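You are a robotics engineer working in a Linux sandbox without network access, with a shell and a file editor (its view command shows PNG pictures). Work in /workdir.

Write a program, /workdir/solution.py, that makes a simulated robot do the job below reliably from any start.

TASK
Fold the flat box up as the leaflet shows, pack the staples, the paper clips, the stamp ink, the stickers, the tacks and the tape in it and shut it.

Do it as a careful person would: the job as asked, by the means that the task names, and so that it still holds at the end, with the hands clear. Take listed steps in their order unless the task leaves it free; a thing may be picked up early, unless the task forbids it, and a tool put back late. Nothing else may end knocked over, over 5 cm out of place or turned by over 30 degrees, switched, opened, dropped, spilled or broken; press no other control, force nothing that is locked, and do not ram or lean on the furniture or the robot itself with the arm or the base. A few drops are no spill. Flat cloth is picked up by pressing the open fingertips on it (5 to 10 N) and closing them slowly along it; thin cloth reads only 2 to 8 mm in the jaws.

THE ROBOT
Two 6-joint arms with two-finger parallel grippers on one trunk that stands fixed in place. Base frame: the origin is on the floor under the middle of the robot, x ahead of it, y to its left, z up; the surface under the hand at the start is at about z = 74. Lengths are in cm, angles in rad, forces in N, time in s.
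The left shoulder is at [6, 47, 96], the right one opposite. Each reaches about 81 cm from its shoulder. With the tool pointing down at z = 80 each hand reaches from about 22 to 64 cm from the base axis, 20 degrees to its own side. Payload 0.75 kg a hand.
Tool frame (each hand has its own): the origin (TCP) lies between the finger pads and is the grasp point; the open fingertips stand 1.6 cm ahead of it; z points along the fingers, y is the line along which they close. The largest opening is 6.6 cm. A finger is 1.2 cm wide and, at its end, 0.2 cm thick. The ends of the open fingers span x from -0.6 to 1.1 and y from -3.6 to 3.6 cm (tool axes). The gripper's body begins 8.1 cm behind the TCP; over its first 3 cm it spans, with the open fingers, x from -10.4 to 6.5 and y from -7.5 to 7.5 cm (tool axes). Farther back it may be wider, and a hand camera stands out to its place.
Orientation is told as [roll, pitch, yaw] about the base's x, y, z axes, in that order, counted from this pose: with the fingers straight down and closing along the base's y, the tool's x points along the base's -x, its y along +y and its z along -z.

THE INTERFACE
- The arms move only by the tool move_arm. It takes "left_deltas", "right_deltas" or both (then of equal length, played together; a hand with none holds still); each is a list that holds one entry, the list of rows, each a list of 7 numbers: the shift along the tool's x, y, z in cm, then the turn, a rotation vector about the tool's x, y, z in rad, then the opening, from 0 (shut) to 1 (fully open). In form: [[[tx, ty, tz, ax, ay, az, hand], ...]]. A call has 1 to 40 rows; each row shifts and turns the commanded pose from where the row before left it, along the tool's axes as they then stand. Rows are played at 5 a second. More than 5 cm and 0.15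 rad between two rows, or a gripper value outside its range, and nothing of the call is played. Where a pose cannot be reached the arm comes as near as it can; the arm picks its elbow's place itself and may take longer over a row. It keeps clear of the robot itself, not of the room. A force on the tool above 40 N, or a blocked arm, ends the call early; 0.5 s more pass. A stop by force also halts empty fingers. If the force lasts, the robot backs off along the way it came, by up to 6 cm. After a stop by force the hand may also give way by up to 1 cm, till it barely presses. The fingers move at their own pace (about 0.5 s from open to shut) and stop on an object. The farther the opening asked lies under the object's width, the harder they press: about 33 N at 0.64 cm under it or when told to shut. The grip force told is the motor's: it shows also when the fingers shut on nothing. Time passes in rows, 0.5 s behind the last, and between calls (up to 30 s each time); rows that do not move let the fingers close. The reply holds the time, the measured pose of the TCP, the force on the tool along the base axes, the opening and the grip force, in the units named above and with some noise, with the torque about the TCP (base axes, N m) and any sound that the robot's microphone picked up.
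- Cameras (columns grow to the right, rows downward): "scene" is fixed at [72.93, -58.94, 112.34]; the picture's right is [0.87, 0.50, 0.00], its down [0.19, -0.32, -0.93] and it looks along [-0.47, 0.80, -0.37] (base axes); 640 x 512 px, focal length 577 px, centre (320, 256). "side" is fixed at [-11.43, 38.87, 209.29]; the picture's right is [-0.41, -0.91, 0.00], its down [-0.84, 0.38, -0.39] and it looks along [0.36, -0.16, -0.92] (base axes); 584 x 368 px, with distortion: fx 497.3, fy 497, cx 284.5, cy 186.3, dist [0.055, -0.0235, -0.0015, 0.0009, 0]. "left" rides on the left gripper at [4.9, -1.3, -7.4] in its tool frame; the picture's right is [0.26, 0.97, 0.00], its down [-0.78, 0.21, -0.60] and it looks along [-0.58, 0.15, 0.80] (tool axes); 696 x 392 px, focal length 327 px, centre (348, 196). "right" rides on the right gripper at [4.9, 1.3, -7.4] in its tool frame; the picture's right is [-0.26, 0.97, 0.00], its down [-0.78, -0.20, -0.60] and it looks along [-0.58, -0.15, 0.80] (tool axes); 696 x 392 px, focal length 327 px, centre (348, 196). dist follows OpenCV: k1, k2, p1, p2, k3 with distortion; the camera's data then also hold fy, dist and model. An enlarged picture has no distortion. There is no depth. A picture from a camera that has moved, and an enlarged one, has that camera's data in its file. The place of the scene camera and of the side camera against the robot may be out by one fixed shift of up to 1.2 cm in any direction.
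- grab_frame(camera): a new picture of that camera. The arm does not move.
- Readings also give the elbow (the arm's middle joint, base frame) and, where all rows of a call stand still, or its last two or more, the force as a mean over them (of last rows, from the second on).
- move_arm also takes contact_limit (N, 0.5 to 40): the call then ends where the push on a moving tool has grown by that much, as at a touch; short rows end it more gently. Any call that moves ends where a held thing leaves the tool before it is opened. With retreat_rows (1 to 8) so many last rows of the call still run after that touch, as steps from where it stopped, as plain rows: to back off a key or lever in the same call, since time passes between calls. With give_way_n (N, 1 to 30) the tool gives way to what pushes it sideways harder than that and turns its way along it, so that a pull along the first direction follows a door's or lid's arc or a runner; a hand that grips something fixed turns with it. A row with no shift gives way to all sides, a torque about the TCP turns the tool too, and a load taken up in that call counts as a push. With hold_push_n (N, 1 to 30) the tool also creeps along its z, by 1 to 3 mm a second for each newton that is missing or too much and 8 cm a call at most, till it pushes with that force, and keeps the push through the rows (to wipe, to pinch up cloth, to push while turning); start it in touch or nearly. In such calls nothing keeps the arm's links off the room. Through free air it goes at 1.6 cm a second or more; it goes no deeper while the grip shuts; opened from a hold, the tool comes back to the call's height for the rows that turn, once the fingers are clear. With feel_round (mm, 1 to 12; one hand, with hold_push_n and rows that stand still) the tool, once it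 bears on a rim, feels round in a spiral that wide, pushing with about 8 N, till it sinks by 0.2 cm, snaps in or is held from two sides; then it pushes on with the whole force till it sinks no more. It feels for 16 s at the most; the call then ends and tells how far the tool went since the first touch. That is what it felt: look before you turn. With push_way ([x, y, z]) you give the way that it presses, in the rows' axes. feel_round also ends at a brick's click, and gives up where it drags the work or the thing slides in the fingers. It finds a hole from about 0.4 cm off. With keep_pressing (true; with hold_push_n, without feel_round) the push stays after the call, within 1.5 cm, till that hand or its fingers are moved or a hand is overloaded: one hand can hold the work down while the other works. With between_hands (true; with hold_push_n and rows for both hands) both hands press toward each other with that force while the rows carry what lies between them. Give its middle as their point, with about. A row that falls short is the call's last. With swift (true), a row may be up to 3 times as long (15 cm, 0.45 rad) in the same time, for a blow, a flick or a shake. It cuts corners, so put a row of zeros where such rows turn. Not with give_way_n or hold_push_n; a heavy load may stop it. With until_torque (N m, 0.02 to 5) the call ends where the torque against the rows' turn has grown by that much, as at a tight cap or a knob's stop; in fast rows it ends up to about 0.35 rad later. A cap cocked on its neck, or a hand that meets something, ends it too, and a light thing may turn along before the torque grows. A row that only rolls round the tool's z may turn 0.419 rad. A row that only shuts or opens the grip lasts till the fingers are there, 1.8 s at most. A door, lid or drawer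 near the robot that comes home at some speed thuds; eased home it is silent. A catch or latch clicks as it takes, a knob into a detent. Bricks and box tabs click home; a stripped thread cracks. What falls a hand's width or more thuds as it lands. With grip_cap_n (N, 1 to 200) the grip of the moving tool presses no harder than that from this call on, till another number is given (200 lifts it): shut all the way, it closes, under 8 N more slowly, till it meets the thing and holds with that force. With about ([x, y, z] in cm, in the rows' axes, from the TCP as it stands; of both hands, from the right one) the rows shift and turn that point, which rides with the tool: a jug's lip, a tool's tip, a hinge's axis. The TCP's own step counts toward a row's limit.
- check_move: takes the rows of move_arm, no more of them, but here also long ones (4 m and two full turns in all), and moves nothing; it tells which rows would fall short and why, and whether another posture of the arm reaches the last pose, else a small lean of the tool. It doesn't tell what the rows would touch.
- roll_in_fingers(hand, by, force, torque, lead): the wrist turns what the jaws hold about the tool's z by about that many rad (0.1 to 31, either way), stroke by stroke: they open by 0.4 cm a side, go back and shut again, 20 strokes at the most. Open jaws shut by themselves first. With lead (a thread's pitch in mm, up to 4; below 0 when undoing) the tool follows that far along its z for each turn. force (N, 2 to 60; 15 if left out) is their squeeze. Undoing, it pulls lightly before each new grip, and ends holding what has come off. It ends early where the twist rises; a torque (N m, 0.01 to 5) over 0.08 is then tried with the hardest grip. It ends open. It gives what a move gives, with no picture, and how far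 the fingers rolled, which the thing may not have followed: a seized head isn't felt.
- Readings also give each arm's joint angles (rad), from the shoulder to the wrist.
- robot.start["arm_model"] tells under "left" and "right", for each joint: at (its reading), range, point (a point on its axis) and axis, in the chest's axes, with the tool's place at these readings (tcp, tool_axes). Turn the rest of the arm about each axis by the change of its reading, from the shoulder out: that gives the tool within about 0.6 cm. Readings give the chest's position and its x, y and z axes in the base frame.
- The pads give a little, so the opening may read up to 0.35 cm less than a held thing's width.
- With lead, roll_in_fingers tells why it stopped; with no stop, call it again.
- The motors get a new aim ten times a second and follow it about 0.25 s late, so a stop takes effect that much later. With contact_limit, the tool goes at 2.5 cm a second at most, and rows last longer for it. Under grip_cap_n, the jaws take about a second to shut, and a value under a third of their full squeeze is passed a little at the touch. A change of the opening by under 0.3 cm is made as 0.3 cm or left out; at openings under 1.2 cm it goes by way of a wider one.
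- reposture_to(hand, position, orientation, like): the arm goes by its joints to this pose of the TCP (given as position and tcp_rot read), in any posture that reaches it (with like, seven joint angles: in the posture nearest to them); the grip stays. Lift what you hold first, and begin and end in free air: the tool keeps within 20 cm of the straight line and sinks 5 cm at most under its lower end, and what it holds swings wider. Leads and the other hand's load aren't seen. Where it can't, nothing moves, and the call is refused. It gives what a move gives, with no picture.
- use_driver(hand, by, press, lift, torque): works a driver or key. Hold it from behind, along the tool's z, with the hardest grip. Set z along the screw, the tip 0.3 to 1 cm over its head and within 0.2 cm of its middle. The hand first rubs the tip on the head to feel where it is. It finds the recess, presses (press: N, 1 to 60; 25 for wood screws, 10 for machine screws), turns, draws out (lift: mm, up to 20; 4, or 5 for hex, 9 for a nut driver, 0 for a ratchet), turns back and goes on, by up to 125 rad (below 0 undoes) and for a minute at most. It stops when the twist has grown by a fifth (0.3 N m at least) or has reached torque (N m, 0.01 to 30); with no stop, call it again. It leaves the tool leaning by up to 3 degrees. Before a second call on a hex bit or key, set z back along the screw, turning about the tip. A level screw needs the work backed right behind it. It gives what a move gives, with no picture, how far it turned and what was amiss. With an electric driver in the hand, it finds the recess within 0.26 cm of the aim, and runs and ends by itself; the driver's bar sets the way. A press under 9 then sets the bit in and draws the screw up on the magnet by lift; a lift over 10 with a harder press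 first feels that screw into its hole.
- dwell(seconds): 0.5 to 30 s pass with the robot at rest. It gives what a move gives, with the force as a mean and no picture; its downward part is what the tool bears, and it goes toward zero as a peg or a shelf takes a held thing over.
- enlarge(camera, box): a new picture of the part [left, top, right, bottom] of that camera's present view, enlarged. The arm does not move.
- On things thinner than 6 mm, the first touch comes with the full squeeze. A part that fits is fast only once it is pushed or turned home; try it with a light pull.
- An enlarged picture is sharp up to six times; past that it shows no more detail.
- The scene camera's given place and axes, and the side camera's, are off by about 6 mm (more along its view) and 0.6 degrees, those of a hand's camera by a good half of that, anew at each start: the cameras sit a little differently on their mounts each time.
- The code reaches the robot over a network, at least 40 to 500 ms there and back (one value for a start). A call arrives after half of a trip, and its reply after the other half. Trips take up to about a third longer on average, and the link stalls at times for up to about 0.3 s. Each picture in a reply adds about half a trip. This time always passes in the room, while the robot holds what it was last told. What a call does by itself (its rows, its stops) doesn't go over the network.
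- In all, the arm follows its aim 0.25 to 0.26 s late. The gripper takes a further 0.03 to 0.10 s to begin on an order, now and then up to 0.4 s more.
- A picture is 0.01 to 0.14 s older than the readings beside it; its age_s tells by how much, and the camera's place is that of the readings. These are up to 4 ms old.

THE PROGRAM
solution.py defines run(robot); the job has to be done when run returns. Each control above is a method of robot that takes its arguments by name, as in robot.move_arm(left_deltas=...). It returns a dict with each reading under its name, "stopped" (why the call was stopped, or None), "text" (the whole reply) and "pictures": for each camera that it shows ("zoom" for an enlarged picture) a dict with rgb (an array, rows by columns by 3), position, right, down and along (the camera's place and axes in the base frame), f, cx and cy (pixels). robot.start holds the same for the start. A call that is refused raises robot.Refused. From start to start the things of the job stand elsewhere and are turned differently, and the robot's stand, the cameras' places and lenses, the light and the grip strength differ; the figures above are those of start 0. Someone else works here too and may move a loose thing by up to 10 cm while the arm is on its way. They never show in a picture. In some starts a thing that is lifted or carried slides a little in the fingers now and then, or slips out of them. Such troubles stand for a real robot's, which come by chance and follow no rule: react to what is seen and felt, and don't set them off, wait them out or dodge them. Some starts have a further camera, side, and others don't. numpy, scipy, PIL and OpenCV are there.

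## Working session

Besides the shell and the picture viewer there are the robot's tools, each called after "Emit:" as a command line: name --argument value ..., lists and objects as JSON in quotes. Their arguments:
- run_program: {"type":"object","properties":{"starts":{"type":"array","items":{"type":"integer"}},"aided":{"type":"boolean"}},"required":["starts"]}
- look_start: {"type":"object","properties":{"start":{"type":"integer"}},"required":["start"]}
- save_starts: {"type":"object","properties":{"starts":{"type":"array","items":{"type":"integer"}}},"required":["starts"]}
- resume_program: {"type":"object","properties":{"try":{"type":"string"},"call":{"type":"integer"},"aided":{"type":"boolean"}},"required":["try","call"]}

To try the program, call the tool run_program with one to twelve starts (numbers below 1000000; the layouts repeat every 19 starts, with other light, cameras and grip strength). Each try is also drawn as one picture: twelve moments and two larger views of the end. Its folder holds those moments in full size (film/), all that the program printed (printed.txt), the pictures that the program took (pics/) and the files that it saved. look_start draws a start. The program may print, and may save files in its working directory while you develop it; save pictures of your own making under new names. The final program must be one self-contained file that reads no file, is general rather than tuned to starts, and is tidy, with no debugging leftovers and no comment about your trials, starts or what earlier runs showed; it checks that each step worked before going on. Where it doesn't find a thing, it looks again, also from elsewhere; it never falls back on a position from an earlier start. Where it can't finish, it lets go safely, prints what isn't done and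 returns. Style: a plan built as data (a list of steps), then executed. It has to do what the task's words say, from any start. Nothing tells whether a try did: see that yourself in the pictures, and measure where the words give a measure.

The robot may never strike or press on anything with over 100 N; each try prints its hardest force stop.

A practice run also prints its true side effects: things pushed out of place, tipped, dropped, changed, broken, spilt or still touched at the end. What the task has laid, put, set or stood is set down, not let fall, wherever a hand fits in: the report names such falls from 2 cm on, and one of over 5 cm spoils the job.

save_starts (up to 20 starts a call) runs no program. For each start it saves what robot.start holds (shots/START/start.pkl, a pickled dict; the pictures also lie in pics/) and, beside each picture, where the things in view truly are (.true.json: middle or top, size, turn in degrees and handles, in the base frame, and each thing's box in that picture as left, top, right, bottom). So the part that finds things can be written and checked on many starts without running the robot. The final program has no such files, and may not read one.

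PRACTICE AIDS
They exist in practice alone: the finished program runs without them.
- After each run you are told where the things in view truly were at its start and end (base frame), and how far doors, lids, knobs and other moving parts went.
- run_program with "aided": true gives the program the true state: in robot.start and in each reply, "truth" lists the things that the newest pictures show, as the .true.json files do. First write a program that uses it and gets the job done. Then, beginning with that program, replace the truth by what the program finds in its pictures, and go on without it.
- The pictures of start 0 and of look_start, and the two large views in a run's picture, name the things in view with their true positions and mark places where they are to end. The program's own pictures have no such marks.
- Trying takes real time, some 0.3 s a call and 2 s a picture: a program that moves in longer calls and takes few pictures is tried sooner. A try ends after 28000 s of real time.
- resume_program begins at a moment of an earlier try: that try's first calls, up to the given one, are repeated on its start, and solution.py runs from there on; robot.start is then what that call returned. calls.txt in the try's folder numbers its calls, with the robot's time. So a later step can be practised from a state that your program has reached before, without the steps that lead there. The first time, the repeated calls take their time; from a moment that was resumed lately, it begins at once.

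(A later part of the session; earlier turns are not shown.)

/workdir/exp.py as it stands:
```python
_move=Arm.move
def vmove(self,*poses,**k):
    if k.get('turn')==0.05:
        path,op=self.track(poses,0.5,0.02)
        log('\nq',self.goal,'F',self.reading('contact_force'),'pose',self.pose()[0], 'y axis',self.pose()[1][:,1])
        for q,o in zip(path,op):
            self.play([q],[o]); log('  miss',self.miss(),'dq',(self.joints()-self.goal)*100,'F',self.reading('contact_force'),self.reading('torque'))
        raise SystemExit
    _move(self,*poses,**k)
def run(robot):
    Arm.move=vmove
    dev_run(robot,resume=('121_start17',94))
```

```bash
cd /workdir && cat src/10_geometry.py src/15_room.py src/20_arm.py
```

```text
import re
from contextlib import suppress
from itertools import product

import cv2
import numpy as np
from scipy.ndimage import grey_erosion
from scipy.optimize import least_squares
from scipy.spatial import ConvexHull
from scipy.spatial.transform import Rotation

# ---------------------------------------------------------------- geometry

X, Y, Z = np.eye(3)
DOWN = np.diag([-1.0, 1.0, -1.0])


def cos(degrees):
    return np.cos(np.radians(degrees))


def sin(degrees):
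    return np.sin(np.radians(degrees))


def unit(v):
    v = np.asarray(v, float)
    return v / np.linalg.norm(v)


def spin(vector):
    """Rotation matrix of a rotation vector."""
    x, y, z = vector
    angle = (x * x + y * y + z * z) ** 0.5
    if angle < 1e-9:
        return np.eye(3)
    k = np.array([[0, -z, y], [z, 0, -x], [-y, x, 0]]) / angle
    return np.eye(3) + np.sin(angle) * k + (1 - np.cos(angle)) * k @ k


def rot(axis, degrees):
    return spin(unit(axis) * np.radians(degrees))


def turn_of(matrix):
    return Rotation.from_matrix(matrix).as_rotvec()


def frame(along, across):
    """Tool axes with the fingers pointing along one way and closing across another."""
    z = unit(along)
    y = unit(across - z * np.dot(across, z))
    return np.column_stack([np.cross(y, z), y, z])


def climb(score, start, steps, finest):
    """Walks uphill from a start, in ever smaller steps, down to a share of the first ones."""
    here, size = np.array(start, float), 1.0
    best = score(here)
    while size >= finest:
        before = best
        for step in np.diag(steps)[np.flatnonzero(steps)] * size:
            for there in (here + step, here - step):
                value = score(there)
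                if value > best:
                    here, best = there, value
                    break
        size *= 1.0 if best > before else 0.5
    return here, best


# ---------------------------------------------------------------- the arms' kinematics

SHOULDER = {"left": np.array([6.0, 47.0, 96.0]), "right": np.array([6.0, -47.0, 96.0])}
HANDED = {"left": -1, "right": 1}
UPPER_ARM, FOREARM, HAND, CROOK = 30.594, 30.0, 19.97, 0.1974
LOWEST = np.array([-3.054, -1.815, 0.035, -3.054, -1.833, -3.054])
HIGHEST = np.array([3.054, 1.222, 3.107, 3.054, 2.199, 3.054])
FLANGE = np.array([[0.0, 0.0, 1.0], [0.0, 1.0, 0.0], [-1.0, 0.0, 0.0]])
STIFFNESS = np.array([50.0, 300.0, 170.0, 40.0, 100.0, 10.0])
TIP_X, TIP_Z, SPAN = 0.38, 1.55, 6.6


def links(side, q):
    """Tool point, tool axes, elbow and wrist at the joint angles q."""
    s = HANDED[side]
    axes = spin(Z * s * q[0]) @ spin(Y * q[1])
    elbow = SHOULDER[side] + axes @ [6.0, 0.0, 30.0]
    axes = axes @ spin(Y * (q[2] - np.pi / 2))
    wrist = elbow + axes[:, 0] * FOREARM
    axes = axes @ spin(X * s * q[3]) @ spin(Y * q[4]) @ spin(X * s * q[5]) @ FLANGE
    return wrist + HAND * axes[:, 2], axes, elbow, wrist


def forward(side, q):
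    return links(side, q)[:2]


def tip_jacobian(side, q, across):
    """How a finger's end, so far off the tool's middle, moves with each joint."""
    def end(angles):
        point, axes = forward(side, angles)
        return point + axes @ [TIP_X, across, TIP_Z]

    return np.column_stack([(end(q + step) - end(q)) / 1e-4 for step in np.eye(6) * 1e-4])


def postures(side, point, axes):
    """Both sets of joint angles that give a tool pose; none where it is too far."""
    s = HANDED[side]
    w = point - HAND * axes[:, 2] - SHOULDER[side]
    far = np.linalg.norm(w)
    if not 5 < far < UPPER_ARM + FOREARM - 0.02:
        return []
    waist = np.arctan2(w[1], w[0])
    lift = np.arccos(w[2] / far) - np.arccos((UPPER_ARM ** 2 + far ** 2 - FOREARM ** 2) / (2 * UPPER_ARM * far))
    bend = np.pi - np.arccos((UPPER_ARM ** 2 + FOREARM ** 2 - far ** 2) / (2 * UPPER_ARM * FOREARM))
    m = (spin(Z * waist) @ spin(Y * (lift + bend - np.pi / 2))).T @ axes @ FLANGE.T
    pitch = np.arccos(np.clip(m[0, 0], -1, 1))
    return [np.array([s * waist, lift - CROOK, bend + CROOK, s * np.arctan2(k * m[1, 0], -k * m[2, 0]),
                      k * pitch, s * np.arctan2(k * m[0, 1], k * m[0, 2])]) for k in (1, -1)]


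def nearest_posture(side, point, axes, like):
    found = postures(side, point, axes)
    return min(found, key=lambda q: np.abs(q - like).sum()) if found else None


def eased_posture(side, point, axes, like):
    """The posture next to the one before; where the wrist is nearly straight, the hand leans aside rather than whirl."""
    q = nearest_posture(side, point, axes, like)
    if q is None or abs(q[4]) > 0.2:
        return q

    def misfit(x):
        there, turned = forward(side, x)
        return np.r_[there - point + (turned - axes)[:, 2] * TIP_Z, turn_of(axes.T @ turned) * [30, 1, 10]]

    x, free = like.copy(), np.eye(6)[[0, 1, 2, 4, 5]]
    for _ in range(3):
        now = misfit(x)
        slope = np.column_stack([(misfit(x + 1e-4 * way) - now) / 1e-4 for way in free])
        x -= np.linalg.lstsq(slope, now, rcond=1e-4)[0] @ free
    return x if np.linalg.norm(misfit(x)) < 0.04 else q


def within_limits(q, margin=0.0):
    return q is not None and bool(np.all(q > LOWEST + margin) and np.all(q < HIGHEST - margin))


def leeway(side, points, axes):
    """By about how many cm each of many tool poses lies within the arm's reach."""
    w = points - HAND * axes[..., 2] - SHOULDER[side]
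    far = np.linalg.norm(w, axis=-1)
    span = np.clip(far, 5, UPPER_ARM + FOREARM - 0.02)
    lift = np.arccos(w[..., 2] / far) - np.arccos((UPPER_ARM ** 2 + span ** 2 - FOREARM ** 2) / (2 * UPPER_ARM * span))
    slope = lift + np.pi / 2 - np.arccos((UPPER_ARM ** 2 + FOREARM ** 2 - span ** 2) / (2 * UPPER_ARM * FOREARM))
    waist = np.arctan2(w[..., 1], w[..., 0])
    forearm = np.stack([np.cos(waist) * np.cos(slope), np.sin(waist) * np.cos(slope), -np.sin(slope)], -1)
    pitch = np.arccos(np.clip((forearm * axes[..., 2]).sum(-1), -1, 1))
    return np.minimum.reduce([(UPPER_ARM + FOREARM - 1 - far) * 0.6, (HIGHEST[1] - 0.1 - lift + CROOK) * 12, (HIGHEST[4] - 0.1 - pitch) * 20])


def by_tip(point, axes, across=0.0):
    """Tool pose that puts the fingers' end, so far off the middle, at a point."""
    return np.asarray(point, float) - axes @ [TIP_X, across, TIP_Z], axes


def backed(pose, by):
    """A pose drawn back along the fingers."""
    return (pose[0] - by * pose[1][:, 2], *pose[1:])


def from_above(poses, height):
    return [(np.r_[poses[0][0][:2], max(height, poses[0][0][2])], *poses[0][1:]), *poses]


BODY = np.array([(x, y, z) for z in (-8.1, -12.0)
                 for x, y in ((0, 7.5), (0, -7.5), (6, 0), (4, 4.5), (4, -4.5), (-5, 5), (-5, -5), (-10.4, 0))]
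                + [(x, y, -HAND) for x, y in product((2, -2), repeat=2)])


def hull(pose):
    """The outermost points of the hand in a pose (point, axes[, opening])."""
    half = (pose[2] if len(pose) > 2 else SPAN) / 2
    fingers = [(TIP_X, k * (half + out), z) for k in (1, -1) for out, z in ((0.2, TIP_Z), (1.4, -0.8), (2.6, -3.2))]
    return pose[0] + np.r_[fingers, BODY] @ pose[1].T


# ---------------------------------------------------------------- what stands round the box

TABLE = 74.0
BENCH_FRONT, BENCH_UNDERSIDE, BENCH_TOP = 18.4, 78.5, 91.0
LEAFLET_HALF, LEAFLET_HEIGHT = 22.0, 27.0
TRAY_HALF, TRAY_RIM, TRAY_FLOOR, GOODS_TOP = np.array([9.5, 12.5]), 1.2, 0.4, 3.0


class Room:
    """The robot's own bench and shoulders, the leaflet, the tray, and the part of the table that is known to be there."""

    leaflet = tray = table = None

    def widen_table(self, points):
        self.table = ConvexHull(np.r_[np.array(points)[:, :2], self.table.points if self.table else np.zeros((0, 2))])

    def clearance(self, points, tray=True):
        """How far each point is from the nearest of these things."""
        x, z = points[..., 0], points[..., 2]
        gap = np.maximum(x - BENCH_FRONT, np.maximum(z - BENCH_TOP, BENCH_UNDERSIDE - z))
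        for shoulder in SHOULDER.values():
            gap = np.minimum(gap, np.maximum(np.hypot(x - shoulder[0], points[..., 1] - shoulder[1]) - 10, z - shoulder[2] - 14))
        if self.leaflet:
            local = (points - self.leaflet[0]) @ self.leaflet[1]
            beside = np.maximum(np.abs(local[..., 1]) - LEAFLET_HALF, z - TABLE - LEAFLET_HEIGHT)
            gap = np.minimum(gap, np.maximum(-local[..., 0], beside))
        if self.tray and tray:
            beside = self.off_tray(points)
            gap = np.minimum(gap, np.minimum(np.maximum(beside, z - TABLE - TRAY_RIM), np.maximum(beside + 2, z - TABLE - GOODS_TOP)))
        return gap

    def off_tray(self, points):
        local = np.abs((points - self.tray[0]) @ self.tray[1][:, :2]) - TRAY_HALF
        return np.maximum(local[..., 0], local[..., 1])

    def support(self, points):
        """How far inside the known part of the table each point lies."""
        return -(points[..., :2] @ self.table.equations[:, :2].T + self.table.equations[:, 2]).max(-1)

    def in_sight(self, eye, points):
        """Which points the bench does not hide."""
        edge = BENCH_FRONT - 1.9
        share = (edge - points[:, 0]) / np.maximum(eye[0] - points[:, 0], 0.1)
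        return (points[:, 0] > edge) | (points[:, 2] + share * (eye[2] - points[:, 2]) < BENCH_UNDERSIDE)


# ---------------------------------------------------------------- moving an arm

PARKED = {"left": np.array([32.0, 40.0, 104.0]), "right": np.array([30.0, -36.0, 100.0])}
DETOURS = ((0.1, 0), (0.2, 0), (0.25, 0.15), (0.4, 0.2), (0.1, -0.2), (0.55, 0.4))


class Trouble(Exception):
    """A step did not work out."""


class Arm:
    """One arm, moved in true coordinates: joint offsets, sag and friction are made up for."""

    push = (np.zeros(3), 0.0)
    beyond = np.zeros(3)
    squeeze = 200
    white = None
    carrying = False

    def __init__(self, rig, side):
        self.rig, self.side = rig, side
        self.offset = np.zeros(6)
        self.mount = np.zeros(6)
        self.trim = self.sure_trim = np.zeros(6)
        self.way = np.zeros(6)
        self.opening = SPAN
        self.adrift = True
        self.aim = self.read()
        self.goal = self.joints()
        self.lens, (point, axes) = View(rig.last["pictures"][side]), self.aim
        self.bracket = axes.T @ (self.lens.point - point), axes.T @ self.lens.axes

    def reading(self, name):
        return self.rig.last[f"{self.side}_{name}"]

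    def read(self):
        axes = Rotation.from_euler("xyz", self.reading("tcp_rot")).as_matrix() @ DOWN
        return np.array(self.reading("position"), float), axes

    def joints(self):
        return np.delete(np.array(self.reading("joint angles"), float), 2) + self.offset

    def pose(self):
        return forward(self.side, self.joints())

    def lag(self, q, way):
        """How far the joints stay behind their aim, under gravity and friction."""
        point, _, elbow, wrist = links(self.side, q)
        out = [np.hypot(*(p - SHOULDER[self.side])[:2]) for p in (elbow, wrist, point)]
        load = 0.105 * out[0] + 0.08 * out[1] + 0.035 * out[2]
        sag = np.array([0, 2.3 * load, 5, 0, 0, 0])
        friction = np.array([5, 5 + 1.05 * load, 8, 3, 2.5, 5])
        return (way * friction - sag) / 1000 - self.trim

    def strain(self, q):
        """How far beyond their place the joints must aim for a finger to push as it should."""
        force, across = self.push
        if not np.any(force):
            return np.zeros(6)
        return force @ tip_jacobian(self.side, q, across) / 100 / STIFFNESS

    def aims(self, joint_path, openings):
        """What the controller must aim at (point, axes, opening) to take the arm through these true joint angles."""
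        aims = []
        for q, opening in zip(joint_path, openings):
            self.way = np.clip(self.way + (q - self.goal) / 0.002, -1, 1)
            aim = q - self.offset + self.lag(q, self.way) + self.strain(q)
            aims.append((*forward(self.side, np.clip(aim, LOWEST + 0.003, HIGHEST - 0.003)), opening))
            self.goal, self.opening = q, opening
        return aims

    def rows(self, aims):
        """The rows that lead through aims, and for each row the number of the aim that it leads to."""
        rows, numbers = [], []
        for number, (point, axes, opening) in enumerate(aims):
            shift, turn = point - self.aim[0], turn_of(self.aim[1].T @ axes)
            parts = int(max(np.linalg.norm(shift) / 4.9, np.linalg.norm(turn) / 0.148)) + 1
            for part in range(parts):
                now = self.aim[1] @ spin(turn * part / parts)
                rows.append([*map(float, now.T @ shift / parts), *map(float, turn / parts), float(np.clip(opening / SPAN, 0, 1))])
                numbers.append(number)
            self.aim = point, axes
        return rows, numbers

    def track(self, poses, step, turn, start=None):
        """Joint angles and openings along straight lines through poses (point, axes[, opening])."""
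        q, opening = self.goal if start is None else start, self.opening
        point, axes = forward(self.side, q)
        path, openings = [], []
        for pose in poses:
            wide = pose[2] if len(pose) > 2 else opening
            shift, twist = pose[0] - point, turn_of(axes.T @ pose[1])
            parts = int(max(np.linalg.norm(shift) / step, np.linalg.norm(twist) / turn) - 1e-6) + 1
            share = 0.0
            while share < 1 - 1e-6:
                before = q
                for stride in min(1 / parts, 1 - share) * np.array([1, 0.5, 0.25, 0.1]):
                    q = eased_posture(self.side, point + (share + stride) * shift, axes @ spin((share + stride) * twist), before)
                    if q is None or abs(q[3] - before[3]) < 0.22:
                        break
                share += stride
                if not within_limits(q) or np.abs(q - before).max() > 1.2:
                    raise Trouble(f"the {self.side} hand cannot reach {np.round(pose[0])}")
                path.append(q)
                openings.append(opening + share * (wide - opening))
            point, axes, opening = pose[0], pose[1], wide
        return path, openings

    def play(self, path, openings, **options):
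        self.squeeze = options.pop("grip_cap_n", self.squeeze)
        self.rig.play({self: self.aims(path, openings)}, grip_cap_n=self.squeeze, **options)

    def move(self, *poses, step=2.5, turn=0.11, **options):
        self.play(*self.track(poses, step, turn), **options)

    def insist(self, poses, **options):
        """Goes through poses against a load, aiming each time by as much beyond as the hand has stayed behind."""
        for pose in poses:
            self.move((pose[0] + self.beyond, *pose[1:]), **options)
            self.beyond = np.clip(self.beyond + 0.8 * (pose[0] - self.pose()[0]), -2, 2)
            if VERBOSE: say(f'{self.side[0]}{np.round(self.beyond,1)}',self,self.rig.box) #dev

    def swing(self, q, opening=None, **options):
        """Goes to joint angles by the straight way in joint space."""
        opening = self.opening if opening is None else opening
        path, last = [], forward(self.side, self.goal)
        for share in np.linspace(0, 1, 121)[1:]:
            here = self.goal + share * (q - self.goal)
            point, axes = forward(self.side, here)
            if share == 1 or np.linalg.norm(point - last[0]) > 3.2 or np.linalg.norm(turn_of(last[1].T @ axes)) > 0.105:
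                path.append(here)
                last = point, axes
        self.play(path, [opening] * len(path), **options)

    def posture_for(self, poses):
        """The joint angles at the first pose from which all the others can be passed through, or None."""
        found = []
        for q in postures(self.side, *poses[0][:2]):
            try:
                path = self.track(poses, 4.0, 0.2, q)[0]
            except Trouble:
                continue
            if all(within_limits(p, 0.09) for p in path):
                found.append(q)
        return max(found, key=lambda q: q[4]) if found else None

    def effort(self, poses):
        """How far the joints have to turn to begin a path, and how cramped it is; infinite if it cannot be followed."""
        q = self.posture_for(poses)
        room = self.rig.room.clearance(np.concatenate([hull(pose) for pose in poses]), False).min()
        return np.inf if q is None else np.abs(q - self.goal).max() + 10 * (q[4] < 0) + 3 * max(1.5 - room, 0)

    def travel(self, q, floor, opening=None):
        """Swings to joint angles above a height, by a higher way where the straight one passes too near something."""
        def margin(route):
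            hands = np.array([hull(forward(self.side, a + share * (b - a))) for a, b in zip([self.goal, *route], route)
                              for share in np.linspace(0.1, 0.9, 9)])
            return min(self.rig.room.clearance(hands).min() - 0.5, hands[..., 2].min() - floor + 3)

        self.rise(floor)
        self.beyond = Arm.beyond
        middle, home = (self.goal + q) / 2, postures(self.side, PARKED[self.side], DOWN)[0]
        ways = [middle + change for change in np.array([(0, -lift, tuck, 0, 0, 0) for lift, tuck in DETOURS])]
        routes = [[q], *[[way, q] for way in (*ways, home) if within_limits(way, 0.05)]]
        for stop in max(routes, key=lambda route: min(margin(route), 0)):
            self.swing(stop, opening, grip_cap_n=self.squeeze if opening is None else 200)
        if self.adrift:
            self.rezero()

    def begin(self, poses, opening, floor):
        """Goes over at a safe height to above the first pose of a path."""
        q = self.posture_for(from_above(poses, floor))
        if q is None:
            raise Trouble(f"the {self.side} hand cannot work at {np.round(poses[0][0])}")
        self.travel(q, floor, opening)

    def easiest(self, paths):
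        """Of several paths that do the same, the one that the joints follow best."""
        return min(paths, key=self.effort)

    def park(self, floor=TABLE + 14):
        home = postures(self.side, PARKED[self.side], DOWN)[0]
        if np.abs(home - self.goal).max() > 0.1:
            self.travel(home, floor, SPAN)

    def rise(self, height):
        """Goes straight up, and turns more upright on the way if the wrist needs that."""
        point, axes = forward(self.side, self.goal)
        if height - point[2] < 0.5:
            return
        ways = []
        for share in (0, 0.5, 1):
            with suppress(Trouble):
                ways = ways or self.track([(np.r_[point[:2], height], spin(share * np.cross(Z, axes[:, 2])) @ axes)], 2.5, 0.11)
        if not ways:
            raise Trouble(f"the {self.side} hand cannot rise from {np.round(point)}")
        self.play(*ways)

    def shift(self, by, **options):
        point, axes = forward(self.side, self.goal)
        self.move((point + by, axes), **options)

    def grip(self, opening, **options):
        self.play([self.goal], [opening], **options)

    def hold(self, seconds):
        self.rig.note(self.rig.robot.dwell(seconds=seconds))

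    def miss(self):
        return self.pose()[0] - forward(self.side, self.goal)[0]

    def settle(self, tolerance=0.12, tries=3):
        """In free air: corrects the aim until the hand is where it should be."""
        for _ in range(tries):
            wanted = self.goal - self.joints()
            if np.linalg.norm(self.miss()) < tolerance and np.abs(wanted).max() < 0.012:
                break
            self.trim = self.trim - np.clip(wanted, -0.03, 0.03)
            self.sure_trim = self.sure_trim if self.adrift else self.trim
            self.way = np.where(np.abs(wanted) > 0.003, np.sign(wanted), self.way)
            self.play([self.goal], [self.opening])

    def anchor(self):
        """After a stop the controller aims so that the arm stays where it has got to."""
        q = self.joints()
        self.aim, self.adrift = forward(self.side, q - self.offset + self.lag(q, 0)), True

    def resync(self):
        self.goal, self.way = self.joints(), np.zeros(6)
        self.anchor()

    def rezero(self):
        """In free air: tells the controller outright where the aim is."""
        turned = Rotation.from_matrix(self.aim[1] @ DOWN).as_euler("xyz")
        if self.rig.last['t']>20: log(f'{{drift {self.side} {self.miss()}}}',end=' ') #dev
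        self.rig.last = self.rig.robot.reposture_to(hand=self.side, position=self.aim[0].tolist(), orientation=turned.tolist(),
                                                    like=list(self.reading("joint angles")))
        self.adrift, self.trim = False, self.sure_trim

    def picture(self):
        """The hand camera's picture with the joint readings at which it was taken."""
        view = View(self.rig.robot.grab_frame(camera=self.side)["pictures"][self.side], self.white)
        self.white, view.arm, view.joints = view.white, self, self.joints() - self.offset
        view.point, view.axes = self.camera(view.joints)
        return view

    def camera(self, joints, offset=None, mount=None):
        offset = self.offset if offset is None else offset
        mount = self.mount if mount is None else mount
        point, axes = forward(self.side, joints + offset)
        place, turned = self.bracket
        return point + axes @ (place + mount[:3]), axes @ spin(mount[3:]) @ turned

    def unhidden(self, q, points):
        """Which points neither the open fingers nor the bench hide from the hand's camera."""
        point, axes = forward(self.side, q)
        eye = self.bracket[0]
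        rays, free = (points - point) @ axes - eye, self.rig.room.in_sight(point + axes @ eye, points)
        for x in (1.5, -1.0):
            crossing = eye + rays * (x - eye[0]) / np.minimum(rays[:, :1], -1e-3)
            free &= (crossing[:, 2] > 1.9) | (np.abs(crossing[:, 1]) < 3.0)
        return free


class Rig:
    """The robot, its newest readings and its two arms."""

    def __init__(self, robot):
        self.robot, self.last, self.room, self.clicks = robot, robot.start, Room(), 0
        self.left, self.right = Arm(self, "left"), Arm(self, "right")
        self.arms = {"left": self.left, "right": self.right}

    def note(self, reply):
        self.last = reply
        self.clicks += sum(line.count("click") for line in reply["text"].splitlines() if line.startswith("heard"))

    def play(self, aims, slips=0, **options):
        """Takes one arm or both through their aims. Card that leaves the jaws is no reason to stop."""
        rows, numbers = zip(*[arm.rows(own) for arm, own in aims.items()])
        count = max(map(len, rows))
        rows = [own + [[0.0] * 6 + [own[-1][6]]] * (count - len(own)) for own in rows]
        for first in range(0, count, 40):
            self.note(self.robot.move_arm(**{f"{arm.side}_deltas": [own[first:first + 40]] for arm, own in zip(aims, rows)}, **options))
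            text = self.last["text"]
            if self.last["stopped"] or "out of reach" in text:
                slipped = re.search(r"row (\d+).*left the tool", text)
                if slipped and slips < 3 and not any(arm.carrying for arm in aims):
                    row = first + int(slipped[1]) - 1
                    rest = {arm: [(*arm.aim, arm.opening)] for arm in self.arms.values()}
                    rest.update({arm: aims[arm][own[min(row, len(own) - 1)]:] for arm, own in zip(aims, numbers)})
                    for arm in rest:
                        log(f"{{{arm.side} read-aim {arm.read()[0]-rest[arm][0][0]} F {arm.reading('contact_force')}}}",end=' ') #dev
                        arm.anchor()
                    self.play(rest, slips + 1, **options)
                    return
                for arm in self.arms.values() if self.last["stopped"] else aims:
                    arm.resync()
                raise Trouble(f"the {' or '.join(arm.side for arm in aims)} hand was stopped on its way")
```

```bash
cd /workdir && printf 'def run(robot):\n    dev_run(robot)\n' > exp.py && cat src/30_view.py src/40_blank.py src/45_matching.py src/50_looking.py
```

```text
# ---------------------------------------------------------------- pictures

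GRID = np.dstack(np.meshgrid(np.arange(-10.0, 100.0), np.arange(-80.0, 100.0), [TABLE], indexing="ij"))


def ramp(values, low, high):
    return np.clip((values - low) / (high - low), 0, 1)


class View:
    """A picture, its colours told against the white of the table, and the camera that took it."""

    def __init__(self, picture, white=None):
        self.point = np.array(picture["position"], float)
        u, _, v = np.linalg.svd(np.column_stack([picture[k] for k in ("right", "down", "along")]))
        self.axes = u @ v
        self.focal, self.centre = picture["f"], np.array([picture["cx"], picture["cy"]], float) - 0.5
        smooth = cv2.GaussianBlur(np.asarray(picture["rgb"], np.float32), (0, 0), 0.8)
        self.size = np.array(smooth.shape[1::-1])
        self.white = self.palest(smooth) if white is None else white
        self.colour = smooth / self.white
        self.light = self.colour.mean(2)
        self.warmth = (self.colour[..., 0] - self.colour[..., 2]) / (3 * self.light + 0.03)
        warm = ramp(self.warmth, 0.065, 0.1) * ramp(self.light, 0.25, 0.35) * (self.warmth < 0.25)
        # 1 where a pixel shows card, -1 where it shows something pale, 0 where it is too dark or too gaudy to tell.
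        self.card = warm - ramp(-self.warmth, -0.065, -0.03) * ramp(self.light, 0.45, 0.55)

    @staticmethod
    def palest(image):
        pixels = image[::3, ::3].reshape(-1, 3)
        total = pixels.sum(1)
        bright = pixels[total > 0.75 * np.percentile(total, 95)]
        warmth = (bright[:, 0] - bright[:, 2]) / bright.sum(1)
        return np.median(bright[warmth < np.percentile(warmth, 30) + 0.04], 0)

    def project(self, points, camera=None):
        point, axes = camera or (self.point, self.axes)
        local = (points - point) @ axes
        return local[..., :2] / np.maximum(local[..., 2:], 0.5) * self.focal + self.centre

    def ahead(self, points, camera=None):
        point, axes = camera or (self.point, self.axes)
        return (points - point) @ axes[:, 2] > 1.5

    def sample(self, image, pixels):
        return cv2.remap(image, np.float32(pixels), None, cv2.INTER_LINEAR)

    def read_at(self, image, points):
        """What a picture shows at a sheet of points in the room."""
        return self.sample(image, np.where(self.ahead(points)[..., None], self.project(points), -9))

    def on_plane(self, pixels, height):
        rays = np.c_[(pixels - self.centre) / self.focal, np.ones(len(pixels))] @ self.axes.T
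        return self.point + rays * (height - self.point[2]) / np.minimum(rays[:, 2:], -0.01)

    def cover(self, shapes, camera=None, shrink=1):
        """The pixels that convex shapes cover, in a picture shrunk so many times."""
        mask = np.zeros(self.size[::-1] // shrink, np.uint8)
        for shape in shapes:
            shape = shape[self.ahead(shape, camera)]
            if len(shape) > 2:
                pixels = np.int32(((self.project(shape, camera) + 0.5) / shrink - 0.5) * 8)
                cv2.fillConvexPoly(mask, cv2.convexHull(pixels), 1, shift=3)
        return mask


def best_fit(evidence, shapes, yaws, allowed=True):
    """Where on the table's grid, and how turned, flat shapes cover the most of the evidence and border on the least."""
    best = (-np.inf,)
    for yaw in yaws:
        inside = np.zeros((91, 91), np.uint8)
        for shape in shapes:
            corners = np.array(shape) @ rot(Z, yaw)[:2, :2].T + 45
            cv2.fillPoly(inside, [np.int32(corners[:, ::-1] * 16)], 1, shift=4)
        pattern = 2.0 * inside - cv2.dilate(inside, np.ones((9, 9), np.uint8))
        score = cv2.filter2D(evidence, -1, pattern / np.abs(pattern).sum(), borderType=cv2.BORDER_CONSTANT) * allowed
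        cell = np.unravel_index(score.argmax(), score.shape)
        best = max(best, (score[cell], *GRID[cell][:2], yaw))
    return best


# ---------------------------------------------------------------- the box

# The box's own axes: x across it (to its right side), y from the front wall to the lid, z up,
# from the middle of its underside. Each panel: its parent, a point and the way of its crease, its outline.
CARD = 0.3


def mirrored(half):
    return half + [(-x, y) for x, y in half[::-1]]


PANELS = {
    "base": (None, None, None, mirrored([(10.15, -8.65), (10.15, 8.65)])),
    "front wall": ("base", (0, -8.65), (-1, 0), mirrored([(10.3, -14.05), (10.3, -8.65)])),
    "wall top": ("front wall", (0, -14.05), (-1, 0), mirrored([(9.9, -14.65), (9.9, -14.05)])),
    "inner wall": ("wall top", (0, -14.65), (-1, 0),
                   mirrored([(3.8, -19.8), (4.0, -20.1), (7.2, -20.1), (7.4, -19.8), (9.6, -19.8), (9.9, -14.65)])),
    "back wall": ("base", (0, 8.65), (1, 0), mirrored([(10.2, 8.65), (10.2, 14.05)])),
    "lid": ("back wall", (0, 14.05), (1, 0), mirrored([(9.8, 14.05), (9.8, 30.45)])),
    "lid flap": ("lid", (0, 30.45), (1, 0), mirrored([(9.25, 30.45), (8.1, 34.95)])),
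}
SIDE = [(10.15, -8.4), (15.5, -8.4), (15.5, 8.4), (10.15, 8.4)]
EAR = [(10.45, 8.4), (15.3, 8.4), (15.3, 12.4), (14.35, 14.36), (10.45, 14.36)]
WING = [(9.8, 14.7), (10.6, 14.9), (11.6, 15.5), (12.5, 16.5), (13.5, 18), (14.25, 19.65), (14.25, 28), (9.8, 29.75)]
for hand, s in HANDED.items():
    PANELS[f"{hand} side"] = ("base", (s * 10.15, 0), (0, -s), [(s * x, y) for x, y in SIDE][::s])
    PANELS[f"{hand} lid wing"] = ("lid", (s * 9.7, 0), (0, -s), [(s * x, y) for x, y in WING][::s])
    for end, t in (("front", -1), ("back", 1)):
        PANELS[f"{hand} {end} ear"] = (f"{hand} side", (0, t * 8.25), (t, 0), [(s * x, t * y) for x, y in EAR][::s * t])
CREASES = list(PANELS)[1:]


def trace(corners, step=0.7):
    """Points round a panel, corners included, and the way that its edge runs at each."""
    points, ways = [], []
    for a, b in zip(corners, np.roll(corners, -1, 0)):
        count = int(np.linalg.norm(b - a) / step) + 1
        points += [a + share * (b - a) for share in np.arange(count) / count]
        ways += [unit(b - a)] * count
    return np.array(points), np.array(ways)


TRACES = [trace(np.c_[panel[3], np.zeros(len(panel[3]))]) for panel in PANELS.values()]
EDGE, EDGE_WAY = (np.concatenate(part) for part in zip(*TRACES))
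OWNER = np.concatenate([[index] * len(points) for index, (points, _) in enumerate(TRACES)])
CUTS = np.flatnonzero(np.diff(OWNER)) + 1


class Box:
    """Where the box stands and how far each crease is bent."""

    views = ()  # The pictures that have shown it so, since it was last touched.
    creased = {}  # For each crease that has been worked on, the greatest angle at which it may now rest.

    def __init__(self, x, y, z, yaw, bends=(0.0,) * len(CREASES)):
        self.origin, self.yaw, self.bend = np.array([x, y, z], float), yaw, dict(zip(CREASES, bends))

    @property
    def axes(self):
        return rot(Z, self.yaw)

    @property
    def state(self):
        return np.array([*self.origin[:2], self.yaw, *self.bend.values()])

    def in_state(self, state):
        return Box(*state[:2], self.origin[2], state[2], state[3:])

    def take_state(self, state):
        self.origin[:2], self.yaw, self.bend = state[:2], state[2], dict(zip(CREASES, state[3:]))

    def loosen(self, greatest):
        self.creased = {**self.creased, **greatest}

    def bounds(self):
        """The least and the greatest state: an ear can be turned outwards by raising its side, other creases stay flat till worked."""
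        ears = [name.endswith("ear") and PANELS[name][0] in self.creased for name in CREASES]
        most = [self.creased.get(name, 8 * ear) for name, ear in zip(CREASES, ears)]
        return np.r_[[-np.inf] * 3, -60 * np.array(ears)], np.r_[[np.inf] * 3, most]

    def at(self, *point):
        return self.origin + np.squeeze(np.array(point, float)) @ self.axes.T

    def place(self, pose):
        """A pose in the box's axes, told in the robot's."""
        return (self.at(pose[0]), self.axes @ pose[1], *pose[2:])

    def edges(self):
        """The points round all panels as they now stand, the ways of their edges, and their panels' normals."""
        frames = {"base": (self.axes, self.origin + Z * CARD / 2)}
        for name, angle in self.bend.items():
            parent, point, way, _ = PANELS[name]
            (axes, origin), point, turn = frames[parent], np.array([*point, 0]), spin(np.radians(angle) * np.array([*way, 0]))
            frames[name] = axes @ turn, origin + axes @ (point - turn @ point)
        axes, origins = (np.array(part)[OWNER] for part in zip(*frames.values()))
        return np.einsum("nij,nj->ni", axes, EDGE) + origins, np.einsum("nij,nj->ni", axes, EDGE_WAY), axes[:, :, 2]

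    def panels(self):
        return np.split(self.edges()[0], CUTS)

    def slopes(self):
        """How the points round the panels move with each number of the state."""
        points = self.edges()[0]
        return np.stack([self.in_state(self.state + step).edges()[0] - points for step in np.eye(len(self.state)) * 0.01], 1) * 100

    @property
    def above(self):
        """A height at which the hand passes over the box."""
        return max(self.edges()[0][:, 2].max() + 4.5, self.origin[2] + 9)


# ---------------------------------------------------------------- finding the box in pictures

def skyline(view, edges, camera=None):
    """The points of the box that stand out against the background: their numbers, places, pixels and outward normals."""
    points, ways, normals = edges
    eye = (camera or (view.point, view.axes))[0]
    points = points + normals * np.sign(((eye - points) * normals).sum(1))[:, None] * CARD / 2
    mask, pixels = view.cover(np.split(points, CUTS), camera), view.project(points, camera)
    along = view.project(points + 0.05 * ways, camera) - pixels
    across = along[:, ::-1] * [1, -1] / (np.linalg.norm(along, axis=1)[:, None] + 1e-9)
    gaps = np.array([1.5, 3, 6, 9])[:, None, None] * across
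    one, other = (view.sample(mask, pixels + k * gaps) for k in (1, -1))
    outward = 1.0 * (other[:2].all(0) & ~one.any(0)) - (one[:2].all(0) & ~other.any(0))
    inside = np.all((pixels > 10) & (pixels < view.size - 10), 1) & view.ahead(points, camera)
    kept = np.flatnonzero((outward != 0) & inside)
    return kept, points[kept], pixels[kept], (across * outward[:, None])[kept]


def card_ends(view, pixels, normals, reach):
    """For pixels near the card's edge: whether it is found within reach along each normal, and how far out."""
    steps = np.arange(-reach - 4, reach + 4.01, 0.5)
    line = pixels[:, None] + steps[:, None] * normals[:, None]
    warmth, card = view.sample(view.warmth, line), view.sample(view.card, line)
    drop = (warmth[:, 4:-12] - warmth[:, 12:-4]) * (card[:, :-16] > 0.3) * (card[:, 16:] < -0.3)
    best, rows = drop.argmax(1), np.arange(len(pixels))
    near = best[:, None] + 7 + np.arange(-4, 5)
    weight = np.clip((warmth[:, :-2] - warmth[:, 2:])[rows[:, None], near], 0, None) ** 2 + 1e-12
    return drop[rows, best] > 0.05, (steps[near + 1] * weight).sum(1) / weight.sum(1)


def spot_blank(view, near=None):
    """The flat blank as one picture shows it, and how well it fits."""
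    yaws = range(-60, 61, 4) if near is None else near.yaw + np.arange(-12, 13, 3)
    allowed = np.linalg.norm(GRID - (SHOULDER["left"] if near is None else near.origin), axis=2) < (70 if near is None else 14)
    fit, x, y, yaw = best_fit(view.read_at(view.card, GRID), [panel[3] for panel in PANELS.values()], yaws, allowed)
    return Box(x, y, TABLE, yaw), fit


def lock_on_blank(view, box):
    """Matches the blank's rim in a hand camera's picture whose place is known only roughly."""
    change, edges = np.zeros(6), box.edges()

    def camera(x):
        return view.point + x[:3], spin(x[3:]) @ view.axes

    def misfit(x):
        return np.r_[((view.project(points, camera(x)) - pixels) * normals).sum(1), x[:3] * 0.5, x[3:] * 5]

    for reach in (30, 20, 12, 6, 4):
        _, points, pixels, normals = skyline(view, edges, camera(change))
        if len(points) < 10:
            return np.zeros((0, 3)), np.zeros((0, 2)), np.zeros((0, 2))
        found, out = card_ends(view, pixels, normals, reach)
        points, pixels, normals = points[found], (pixels + out[:, None] * normals)[found], normals[found]
        change = least_squares(misfit, change, loss="cauchy", f_scale=max(0.5, reach / 6)).x
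    good = np.abs(misfit(change)[:-6]) < 0.8
    return (points[good] - box.origin) @ box.axes, pixels[good], normals[good]


def calibrate(rig, box, matches, touches=()):
    """Finds both arms' joint offsets and camera mounts, and the blank's place, from matched rims and from touches; tells each picture's misfit."""
    arms = (rig.left, rig.right)
    start = np.r_[rig.left.offset, rig.left.mount, rig.right.offset, rig.right.mount, box.origin, box.yaw]
    spread = np.tile(np.r_[0.02, 0.015, 0.015, 0.05, 0.05, 0.05, 0.3, 0.25, 0.4, [0.006] * 3], 2)

    def gaps(x):
        blank, own = Box(*x[24:]), dict(zip(arms, x[:24].reshape(2, 2, 6)))
        return [((view.project(blank.origin + rim @ blank.axes.T, view.arm.camera(view.joints, *own[view.arm])) - pixels) * normals).sum(1)
                for view, (rim, pixels, normals) in matches]

    def heights(x):
        own = dict(zip(arms, x[:24].reshape(2, 2, 6)))
        poses = [(*forward(arm.side, joints + own[arm][0]), height) for arm, joints, height in touches]
        return np.array([point[2] + axes[2] @ [TIP_X, 0, TIP_Z] - 0.2 * abs(axes[2, 1]) - x[26] - height for point, axes, height in poses])

    if touches: log('touch before',heights(start)) #dev
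    x = least_squares(lambda x: np.r_[np.concatenate(gaps(x)) * 0.3, np.repeat(heights(x), 9) * 6, x[:24] / spread, (x[26] - TABLE) * 5], start,
                      loss="soft_l1", x_scale=np.r_[spread, 1, 1, 1, 1]).x
    if touches: log('after',heights(x),'moved',x[24:]-start[24:],'mount',x[6:9],x[18:21],'misfit',np.mean(np.abs(np.concatenate(gaps(start)))).round(2),np.mean(np.abs(np.concatenate(gaps(x)))).round(2)) #dev
    for arm, (offset, mount) in zip(arms, x[:24].reshape(2, 2, 6)):
        arm.goal, arm.offset, arm.mount = arm.goal + offset - arm.offset, offset, mount
    box.origin, box.yaw = x[24:27], x[27]
    return np.array([np.mean(np.abs(own)) for own in gaps(x)])


def rough_state(box, views, spread, wide):
    """The state in which the box covers the most card and the least table, near its last one or, if wide, farther off."""
    halves, before = [cv2.resize(view.card, view.size // 2, interpolation=cv2.INTER_AREA) for view in views], box.state
    least, most = box.bounds()
    free = np.flatnonzero(((spread > 6) | wide) & (most > least))
    free = free[free > 2]

    def score(state):
        panels = box.in_state(np.clip(state, least, most)).panels()
        covered = sum(half[view.cover(panels, shrink=2) > 0].sum() for view, half in zip(views, halves))
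        return covered - np.sum(((state - before)[:3] * [2, 2, 1]) ** 2) - 0.5 * np.abs(state - before)[3:].sum()

    def rebent(state):
        for group in [free[spread[free] > 20], *free[:, None]]:
            angles = list(product(*[np.arange(least[slot], most[slot], 10 if len(group) < 3 else 20) for slot in group]))
            trials = np.tile(state, (len(angles), 1))
            trials[:, group] = angles
            state = max([state, *trials], key=score)
        return state

    def best(starts, steps, finest):
        return max((climb(score, start, steps, finest) for start in starts), key=lambda found: found[1])[0]

    still = np.zeros(len(CREASES))
    moved = best([before, *[before + np.r_[x, y, 0, still] for x, y in product((-7, 7), repeat=2) if wide]], np.r_[2, 2, 4, still], 0.25)
    steps = np.r_[1, 1, 2, still]
    steps[free] = 8
    return np.clip(best([rebent(before), rebent(moved)], steps, 0.2), least, most)


def edge_slopes(view, points, normals, slopes, camera=None):
    """How far each point moves along its normal in the picture with each number of the box's state."""
    moved = view.project(points[:, None] + 0.01 * slopes, camera) - view.project(points, camera)[:, None]
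    return np.einsum("nkp,np->nk", moved, normals) * 100


def refine_state(box, views, state, spread):
    """Draws the box's edges onto the card's; tells the state, how well it is known, and which share of the edges fit."""
    start = state
    for reach in (9, 6, 4, 3, 3):
        guess = box.in_state(state)
        edges, slopes = guess.edges(), guess.slopes()
        known, pull, agreed, denied = np.diag(spread ** -2.0), (start - state) / spread ** 2, 0, 0
        for view in views:
            kept, points, pixels, normals = skyline(view, edges)
            if len(kept):
                found, out = card_ends(view, pixels, normals, reach)
                slope, weight = edge_slopes(view, points, normals, slopes[kept]), found * EDGE_WEIGHT / (1 + (out * 2.5 / reach) ** 2)
                known, pull = known + slope.T * weight @ slope, pull + slope.T @ (weight * out)
                inner, outer = view.sample(view.card, pixels + np.array([-4, 4])[:, None, None] * normals)
                agreed, denied = agreed + found.sum(), denied + np.sum(~found & ((inner < -0.5) | (outer > 0.5)))
        state = state + np.linalg.solve(known, pull)
    return np.clip(state, *box.bounds()), known, agreed / (agreed + denied + 5)


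EDGE_WEIGHT = 0.05


# ---------------------------------------------------------------- looking round

SLANTS = list(product(range(-120, 121, 30), (-15, 5, 25), (-25, 0, 25)))
OVERLOOKS = {"left": [(27, 30, 109, 18), (34, 14, 106, 10), (34, 48, 108, 10)],
             "right": [(28, -14, 109, 18), (34, -20, 106, 0), (34, -36, 108, 10), (28, -2, 104, 10)]}


def stations(arm, targets, distances, floor, slants=SLANTS):
    """The postures above a height from which the hand's camera sees one of the targets over the fingers."""
    (place, turned), found = arm.bracket, []
    for target, far, (yaw, pitch, roll) in product(targets, distances, slants):
        axes = rot(Z, yaw) @ rot(Y, pitch) @ rot(X, roll) @ DOWN
        pose = target - far * axes @ turned @ unit([0, -0.25, 1]) - axes @ place, axes
        q = (postures(arm.side, *pose) or [None])[0]
        if within_limits(q, 0.15) and q[4] > 0.35 and hull(pose)[:, 2].min() > floor and arm.rig.room.clearance(hull(pose)).min() > 1.5:
            found.append(q)
    return found


def look_from(arm, q, floor):
    """A picture from a posture, or from as near to it as the arm gets."""
    with suppress(Trouble):
        arm.travel(q, floor, SPAN)
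    return arm.picture()


def overlook(arm, x, y, z, pitch):
    return look_from(arm, postures(arm.side, np.array([x, y, z], float), rot(Y, pitch) @ DOWN)[0], z - 12)


def lookouts(arm, box, count):
    """Postures, as unlike as can be, from which the hand's camera sees much of the flat blank's rim."""
    edges, found = box.edges(), []
    for q in stations(arm, [box.at(0, y, 0) for y in (-12, -3, 8, 20)], (24, 31, 38), box.above):
        camera = arm.camera(q - arm.offset)
        rim = skyline(arm.lens, edges, camera)[1]
        found.append((np.sum(np.linalg.norm(rim[arm.unhidden(q, rim)] - camera[0], axis=1) ** -0.5), q, camera[1]))
    found = sorted(found, key=lambda item: -item[0])[:max(len(found) // 2, count)]
    chosen = found[:1]
    while found and len(chosen) < count:
        chosen.append(max(found, key=lambda item: min(np.linalg.norm(item[2] - other[2]) + np.linalg.norm(item[1][:3] - other[1][:3])
                                                      for other in chosen)))
    tour, left = [arm.goal], [item[1] for item in chosen]
    while left:
        tour.append(left.pop(int(np.argmin([np.abs(q - tour[-1]).max() for q in left]))))
    return tour[1:]


def leaning_board(x, y, yaw, lean):
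    return np.array([x, y, TABLE]), rot(Z, yaw) @ rot(Y, lean)


def find_leaflet(box, views):
    """The leaning plane beyond the blank on which the views agree about the leaflet's brown drawings, or None."""
    brown = [view.card * (1 - cv2.dilate(view.cover(box.panels()), np.ones((11, 11), np.uint8))) for view in views]

    def votes(plane, step):
        foot, axes = leaning_board(plane[0], box.origin[1], *plane[1:])
        along, up = np.meshgrid(np.arange(-20, 35, step), np.arange(1, 28, step))
        points = foot + np.dstack([0 * up, along, up]) @ axes.T
        seen = np.array([view.read_at(image, points) for view, image in zip(views, brown)])
        return np.clip(np.clip(seen, 0, 1).sum(0) - 1 + 2 * np.clip(seen, -1, 0).sum(0), 0, None) * step ** 2, along

    def score(plane, step=0.5):
        return votes(plane, step)[0].sum() * (1 - ((plane[2] - 30) / 40) ** 2)

    planes = product(box.edges()[0][:, 0].max() + np.arange(-4, 25, 1.5), (-12, -6, 0, 6, 12), (20, 30, 40))
    start = np.array(max(planes, key=lambda plane: score(plane, 1.5)))
    ways = np.array([[1, 0, 0], [0.4, 3, 0], [-1, 0, 4]])
    found, best = climb(lambda shares: score(start + shares @ ways), np.zeros(3), np.ones(3), 0.1)
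    if best < 60:
        return None
    plane = start + found @ ways
    (weight, along), (foot, axes) = votes(plane, 0.5), leaning_board(plane[0], box.origin[1], *plane[1:])
    return foot + axes[:, 1] * np.percentile(along[weight > 0.1], [2, 98]).mean(), axes


def find_tray(views):
    """The middle and the axes of the dark tray under the coloured goods, or None."""
    dark, gaudy = [], []
    for view in views:
        hue, strength, value = cv2.split(cv2.cvtColor(view.colour, cv2.COLOR_RGB2HSV))
        free = view.arm.unhidden(view.joints + view.arm.offset, GRID.reshape(-1, 3)).reshape(GRID.shape[:2])
        bright = np.float32((strength > 0.35) & (value > 0.3) & ((hue > 100) | (hue < 12)))
        gaudy.append(view.read_at(bright, GRID + Z * 2) * free)
        dark.append(view.read_at(np.where(view.card > 0.5, -1, 1 - 2 * ramp(view.light, 0.5, 0.6)) * (view.light > 0.22), GRID + Z) * free)
    evidence = np.sum(dark, 0) / np.maximum(np.abs(dark).sum(0), 1)
    allowed = cv2.blur(np.max(gaudy, 0), (19, 19)) * 19 ** 2 > 12
    fit, x, y, yaw = best_fit(evidence, [TRAY_HALF * [(1, 1), (-1, 1), (-1, -1), (1, -1)]], range(0, 180, 3), allowed)
    log('tray',round(fit,2),x,y,yaw)
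    return (np.array([x, y, TABLE]), rot(Z, yaw)) if fit > 0.5 else None


def touch_pose(arm, box, far, lean):
    """A pose, about so far from the shoulder, in which the shut fingers rest on the flat blank or just before it; None if there is none."""
    room, found = arm.rig.room, []
    spots = [*product((-7, 0, 7), (-17.3, -11.3, -4, 4, 18, 26), [CARD]), *product((-21, -14, -7, 0, 7, 14), (-23, -27), [0])]
    for spot, turn in product(spots, (90, -90)):
        point = box.at(spot)
        out = point - SHOULDER[arm.side]
        pose = by_tip(point, rot(Z, np.degrees(np.arctan2(out[1], out[0]))) @ rot(Y, -lean) @ rot(Z, turn) @ DOWN)
        free = min(room.support(point), room.off_tray(point) - 1, room.clearance(hull((*pose, 0))).min(), leeway(arm.side, *pose))
        if free > 1.5 and arm.posture_for([backed(pose, 6), pose]) is not None:
            found.append((abs(np.hypot(*out[:2]) - far) + 2 * arm.effort([pose]) + 4 * (spot[2] == 0), pose))
    return min(found, key=lambda item: item[0])[1] if found else None


def touch(arm, box, pose):
    """Lowers the shut fingers till they bear on what lies under a pose; tells the arm, its readings and the height that it touched."""
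    arm.begin([pose], 0, box.above)
    arm.move((pose[0] + 1.6 * Z, pose[1]))
    for height in np.arange(0.8, -3, -0.4):
        arm.move((pose[0] + height * Z, pose[1]), step=0.3)
        if arm.reading("contact_force")[2] > 9:
            joints = arm.joints() - arm.offset
            arm.move(backed(pose, 4))
            return arm, joints, (pose[0] + pose[1] @ [TIP_X, 0, TIP_Z] - box.origin)[2]
    raise Trouble("nothing is felt where the table should be")


def inspect(arm, box, panels, worked=(), within=0.13):
    """Looks at the box until it is known to within so many cm where these panels are; the worked creases may have any angle."""
    loose = [name for name in CREASES if name.endswith("ear") and PANELS[name][0] in worked]
    spread = np.array([3, 3, 6] + [40 if name in worked else 12 if name in loose else 5 if abs(box.bend[name]) > 8 else 1 for name in CREASES], float)
    watched = np.isin(OWNER, [list(PANELS).index(name) for name in panels])
    views, state = list(box.views), box.state
    known = refine_state(box, views, state, spread)[1]
    for turn in range(6):
        guess = box.in_state(state)
        edges, slopes = guess.edges(), guess.slopes()
        moment = np.einsum("nki,nli->kl", slopes[watched], slopes[watched]) / watched.sum()

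        def doubt(known):
            return np.trace(np.linalg.solve(known, moment)) ** 0.5

        def cost(q):
            camera = arm.camera(q - arm.offset)
            kept, points, _, normals = skyline(arm.lens, edges, camera)
            slope = edge_slopes(arm.lens, points, normals, slopes[kept], camera)[arm.unhidden(q, points)]
            away = np.abs(q - arm.goal).max()
            return np.log(doubt(known + slope.T @ slope * EDGE_WEIGHT)) + 0.25 * away + 5 * (len(views) + turn > 0 and away < 0.3)

        if turn == 0 and not worked and doubt(known) < within + 0.05:
            return
        target, height = edges[0][watched].mean(0), max(guess.above, box.above)
        nearest = max(22 if turn < 2 else 31, height - target[2] + 10)
        places = stations(arm, [target, (target + guess.at(0, 6, 2)) / 2], nearest + np.array([0, 7, 14]), height)
        if not places:
            break
        views.append(look_from(arm, min(sorted(places, key=lambda q: np.abs(q - arm.goal).max())[:200], key=cost), height))
        found, known, fit = refine_state(box, views, rough_state(box, views, spread, False), spread)
        wide=bool(fit<0.86) #dev
        if fit < 0.86:
            other = refine_state(box, views, rough_state(box, views, spread, True), spread)
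            found, known, fit = other if other[2] > fit + 0.03 else (found, known, fit)
        surprise = np.max(np.abs(found - box.state) / np.r_[2.5, 2.5, 5, [15] * len(CREASES)])
        log(f'[{fit:.2f} {doubt(known):.2f}]' if fit<0.88 or turn>2 else '.',end='')
        if fit < 0.8:
            views, known = views[-1:] if len(views) > 1 else views, np.diag(spread ** -2)
        elif fit > 0.89 - 0.015 * turn and doubt(known) < within + 0.035 * turn and (len(views) > 1 or surprise < 1):
            box.take_state(found)
            box.views = views[-3:]
            return
        else:
            state = found
    box.views = ()
    raise Trouble("the box is not seen clearly")
```

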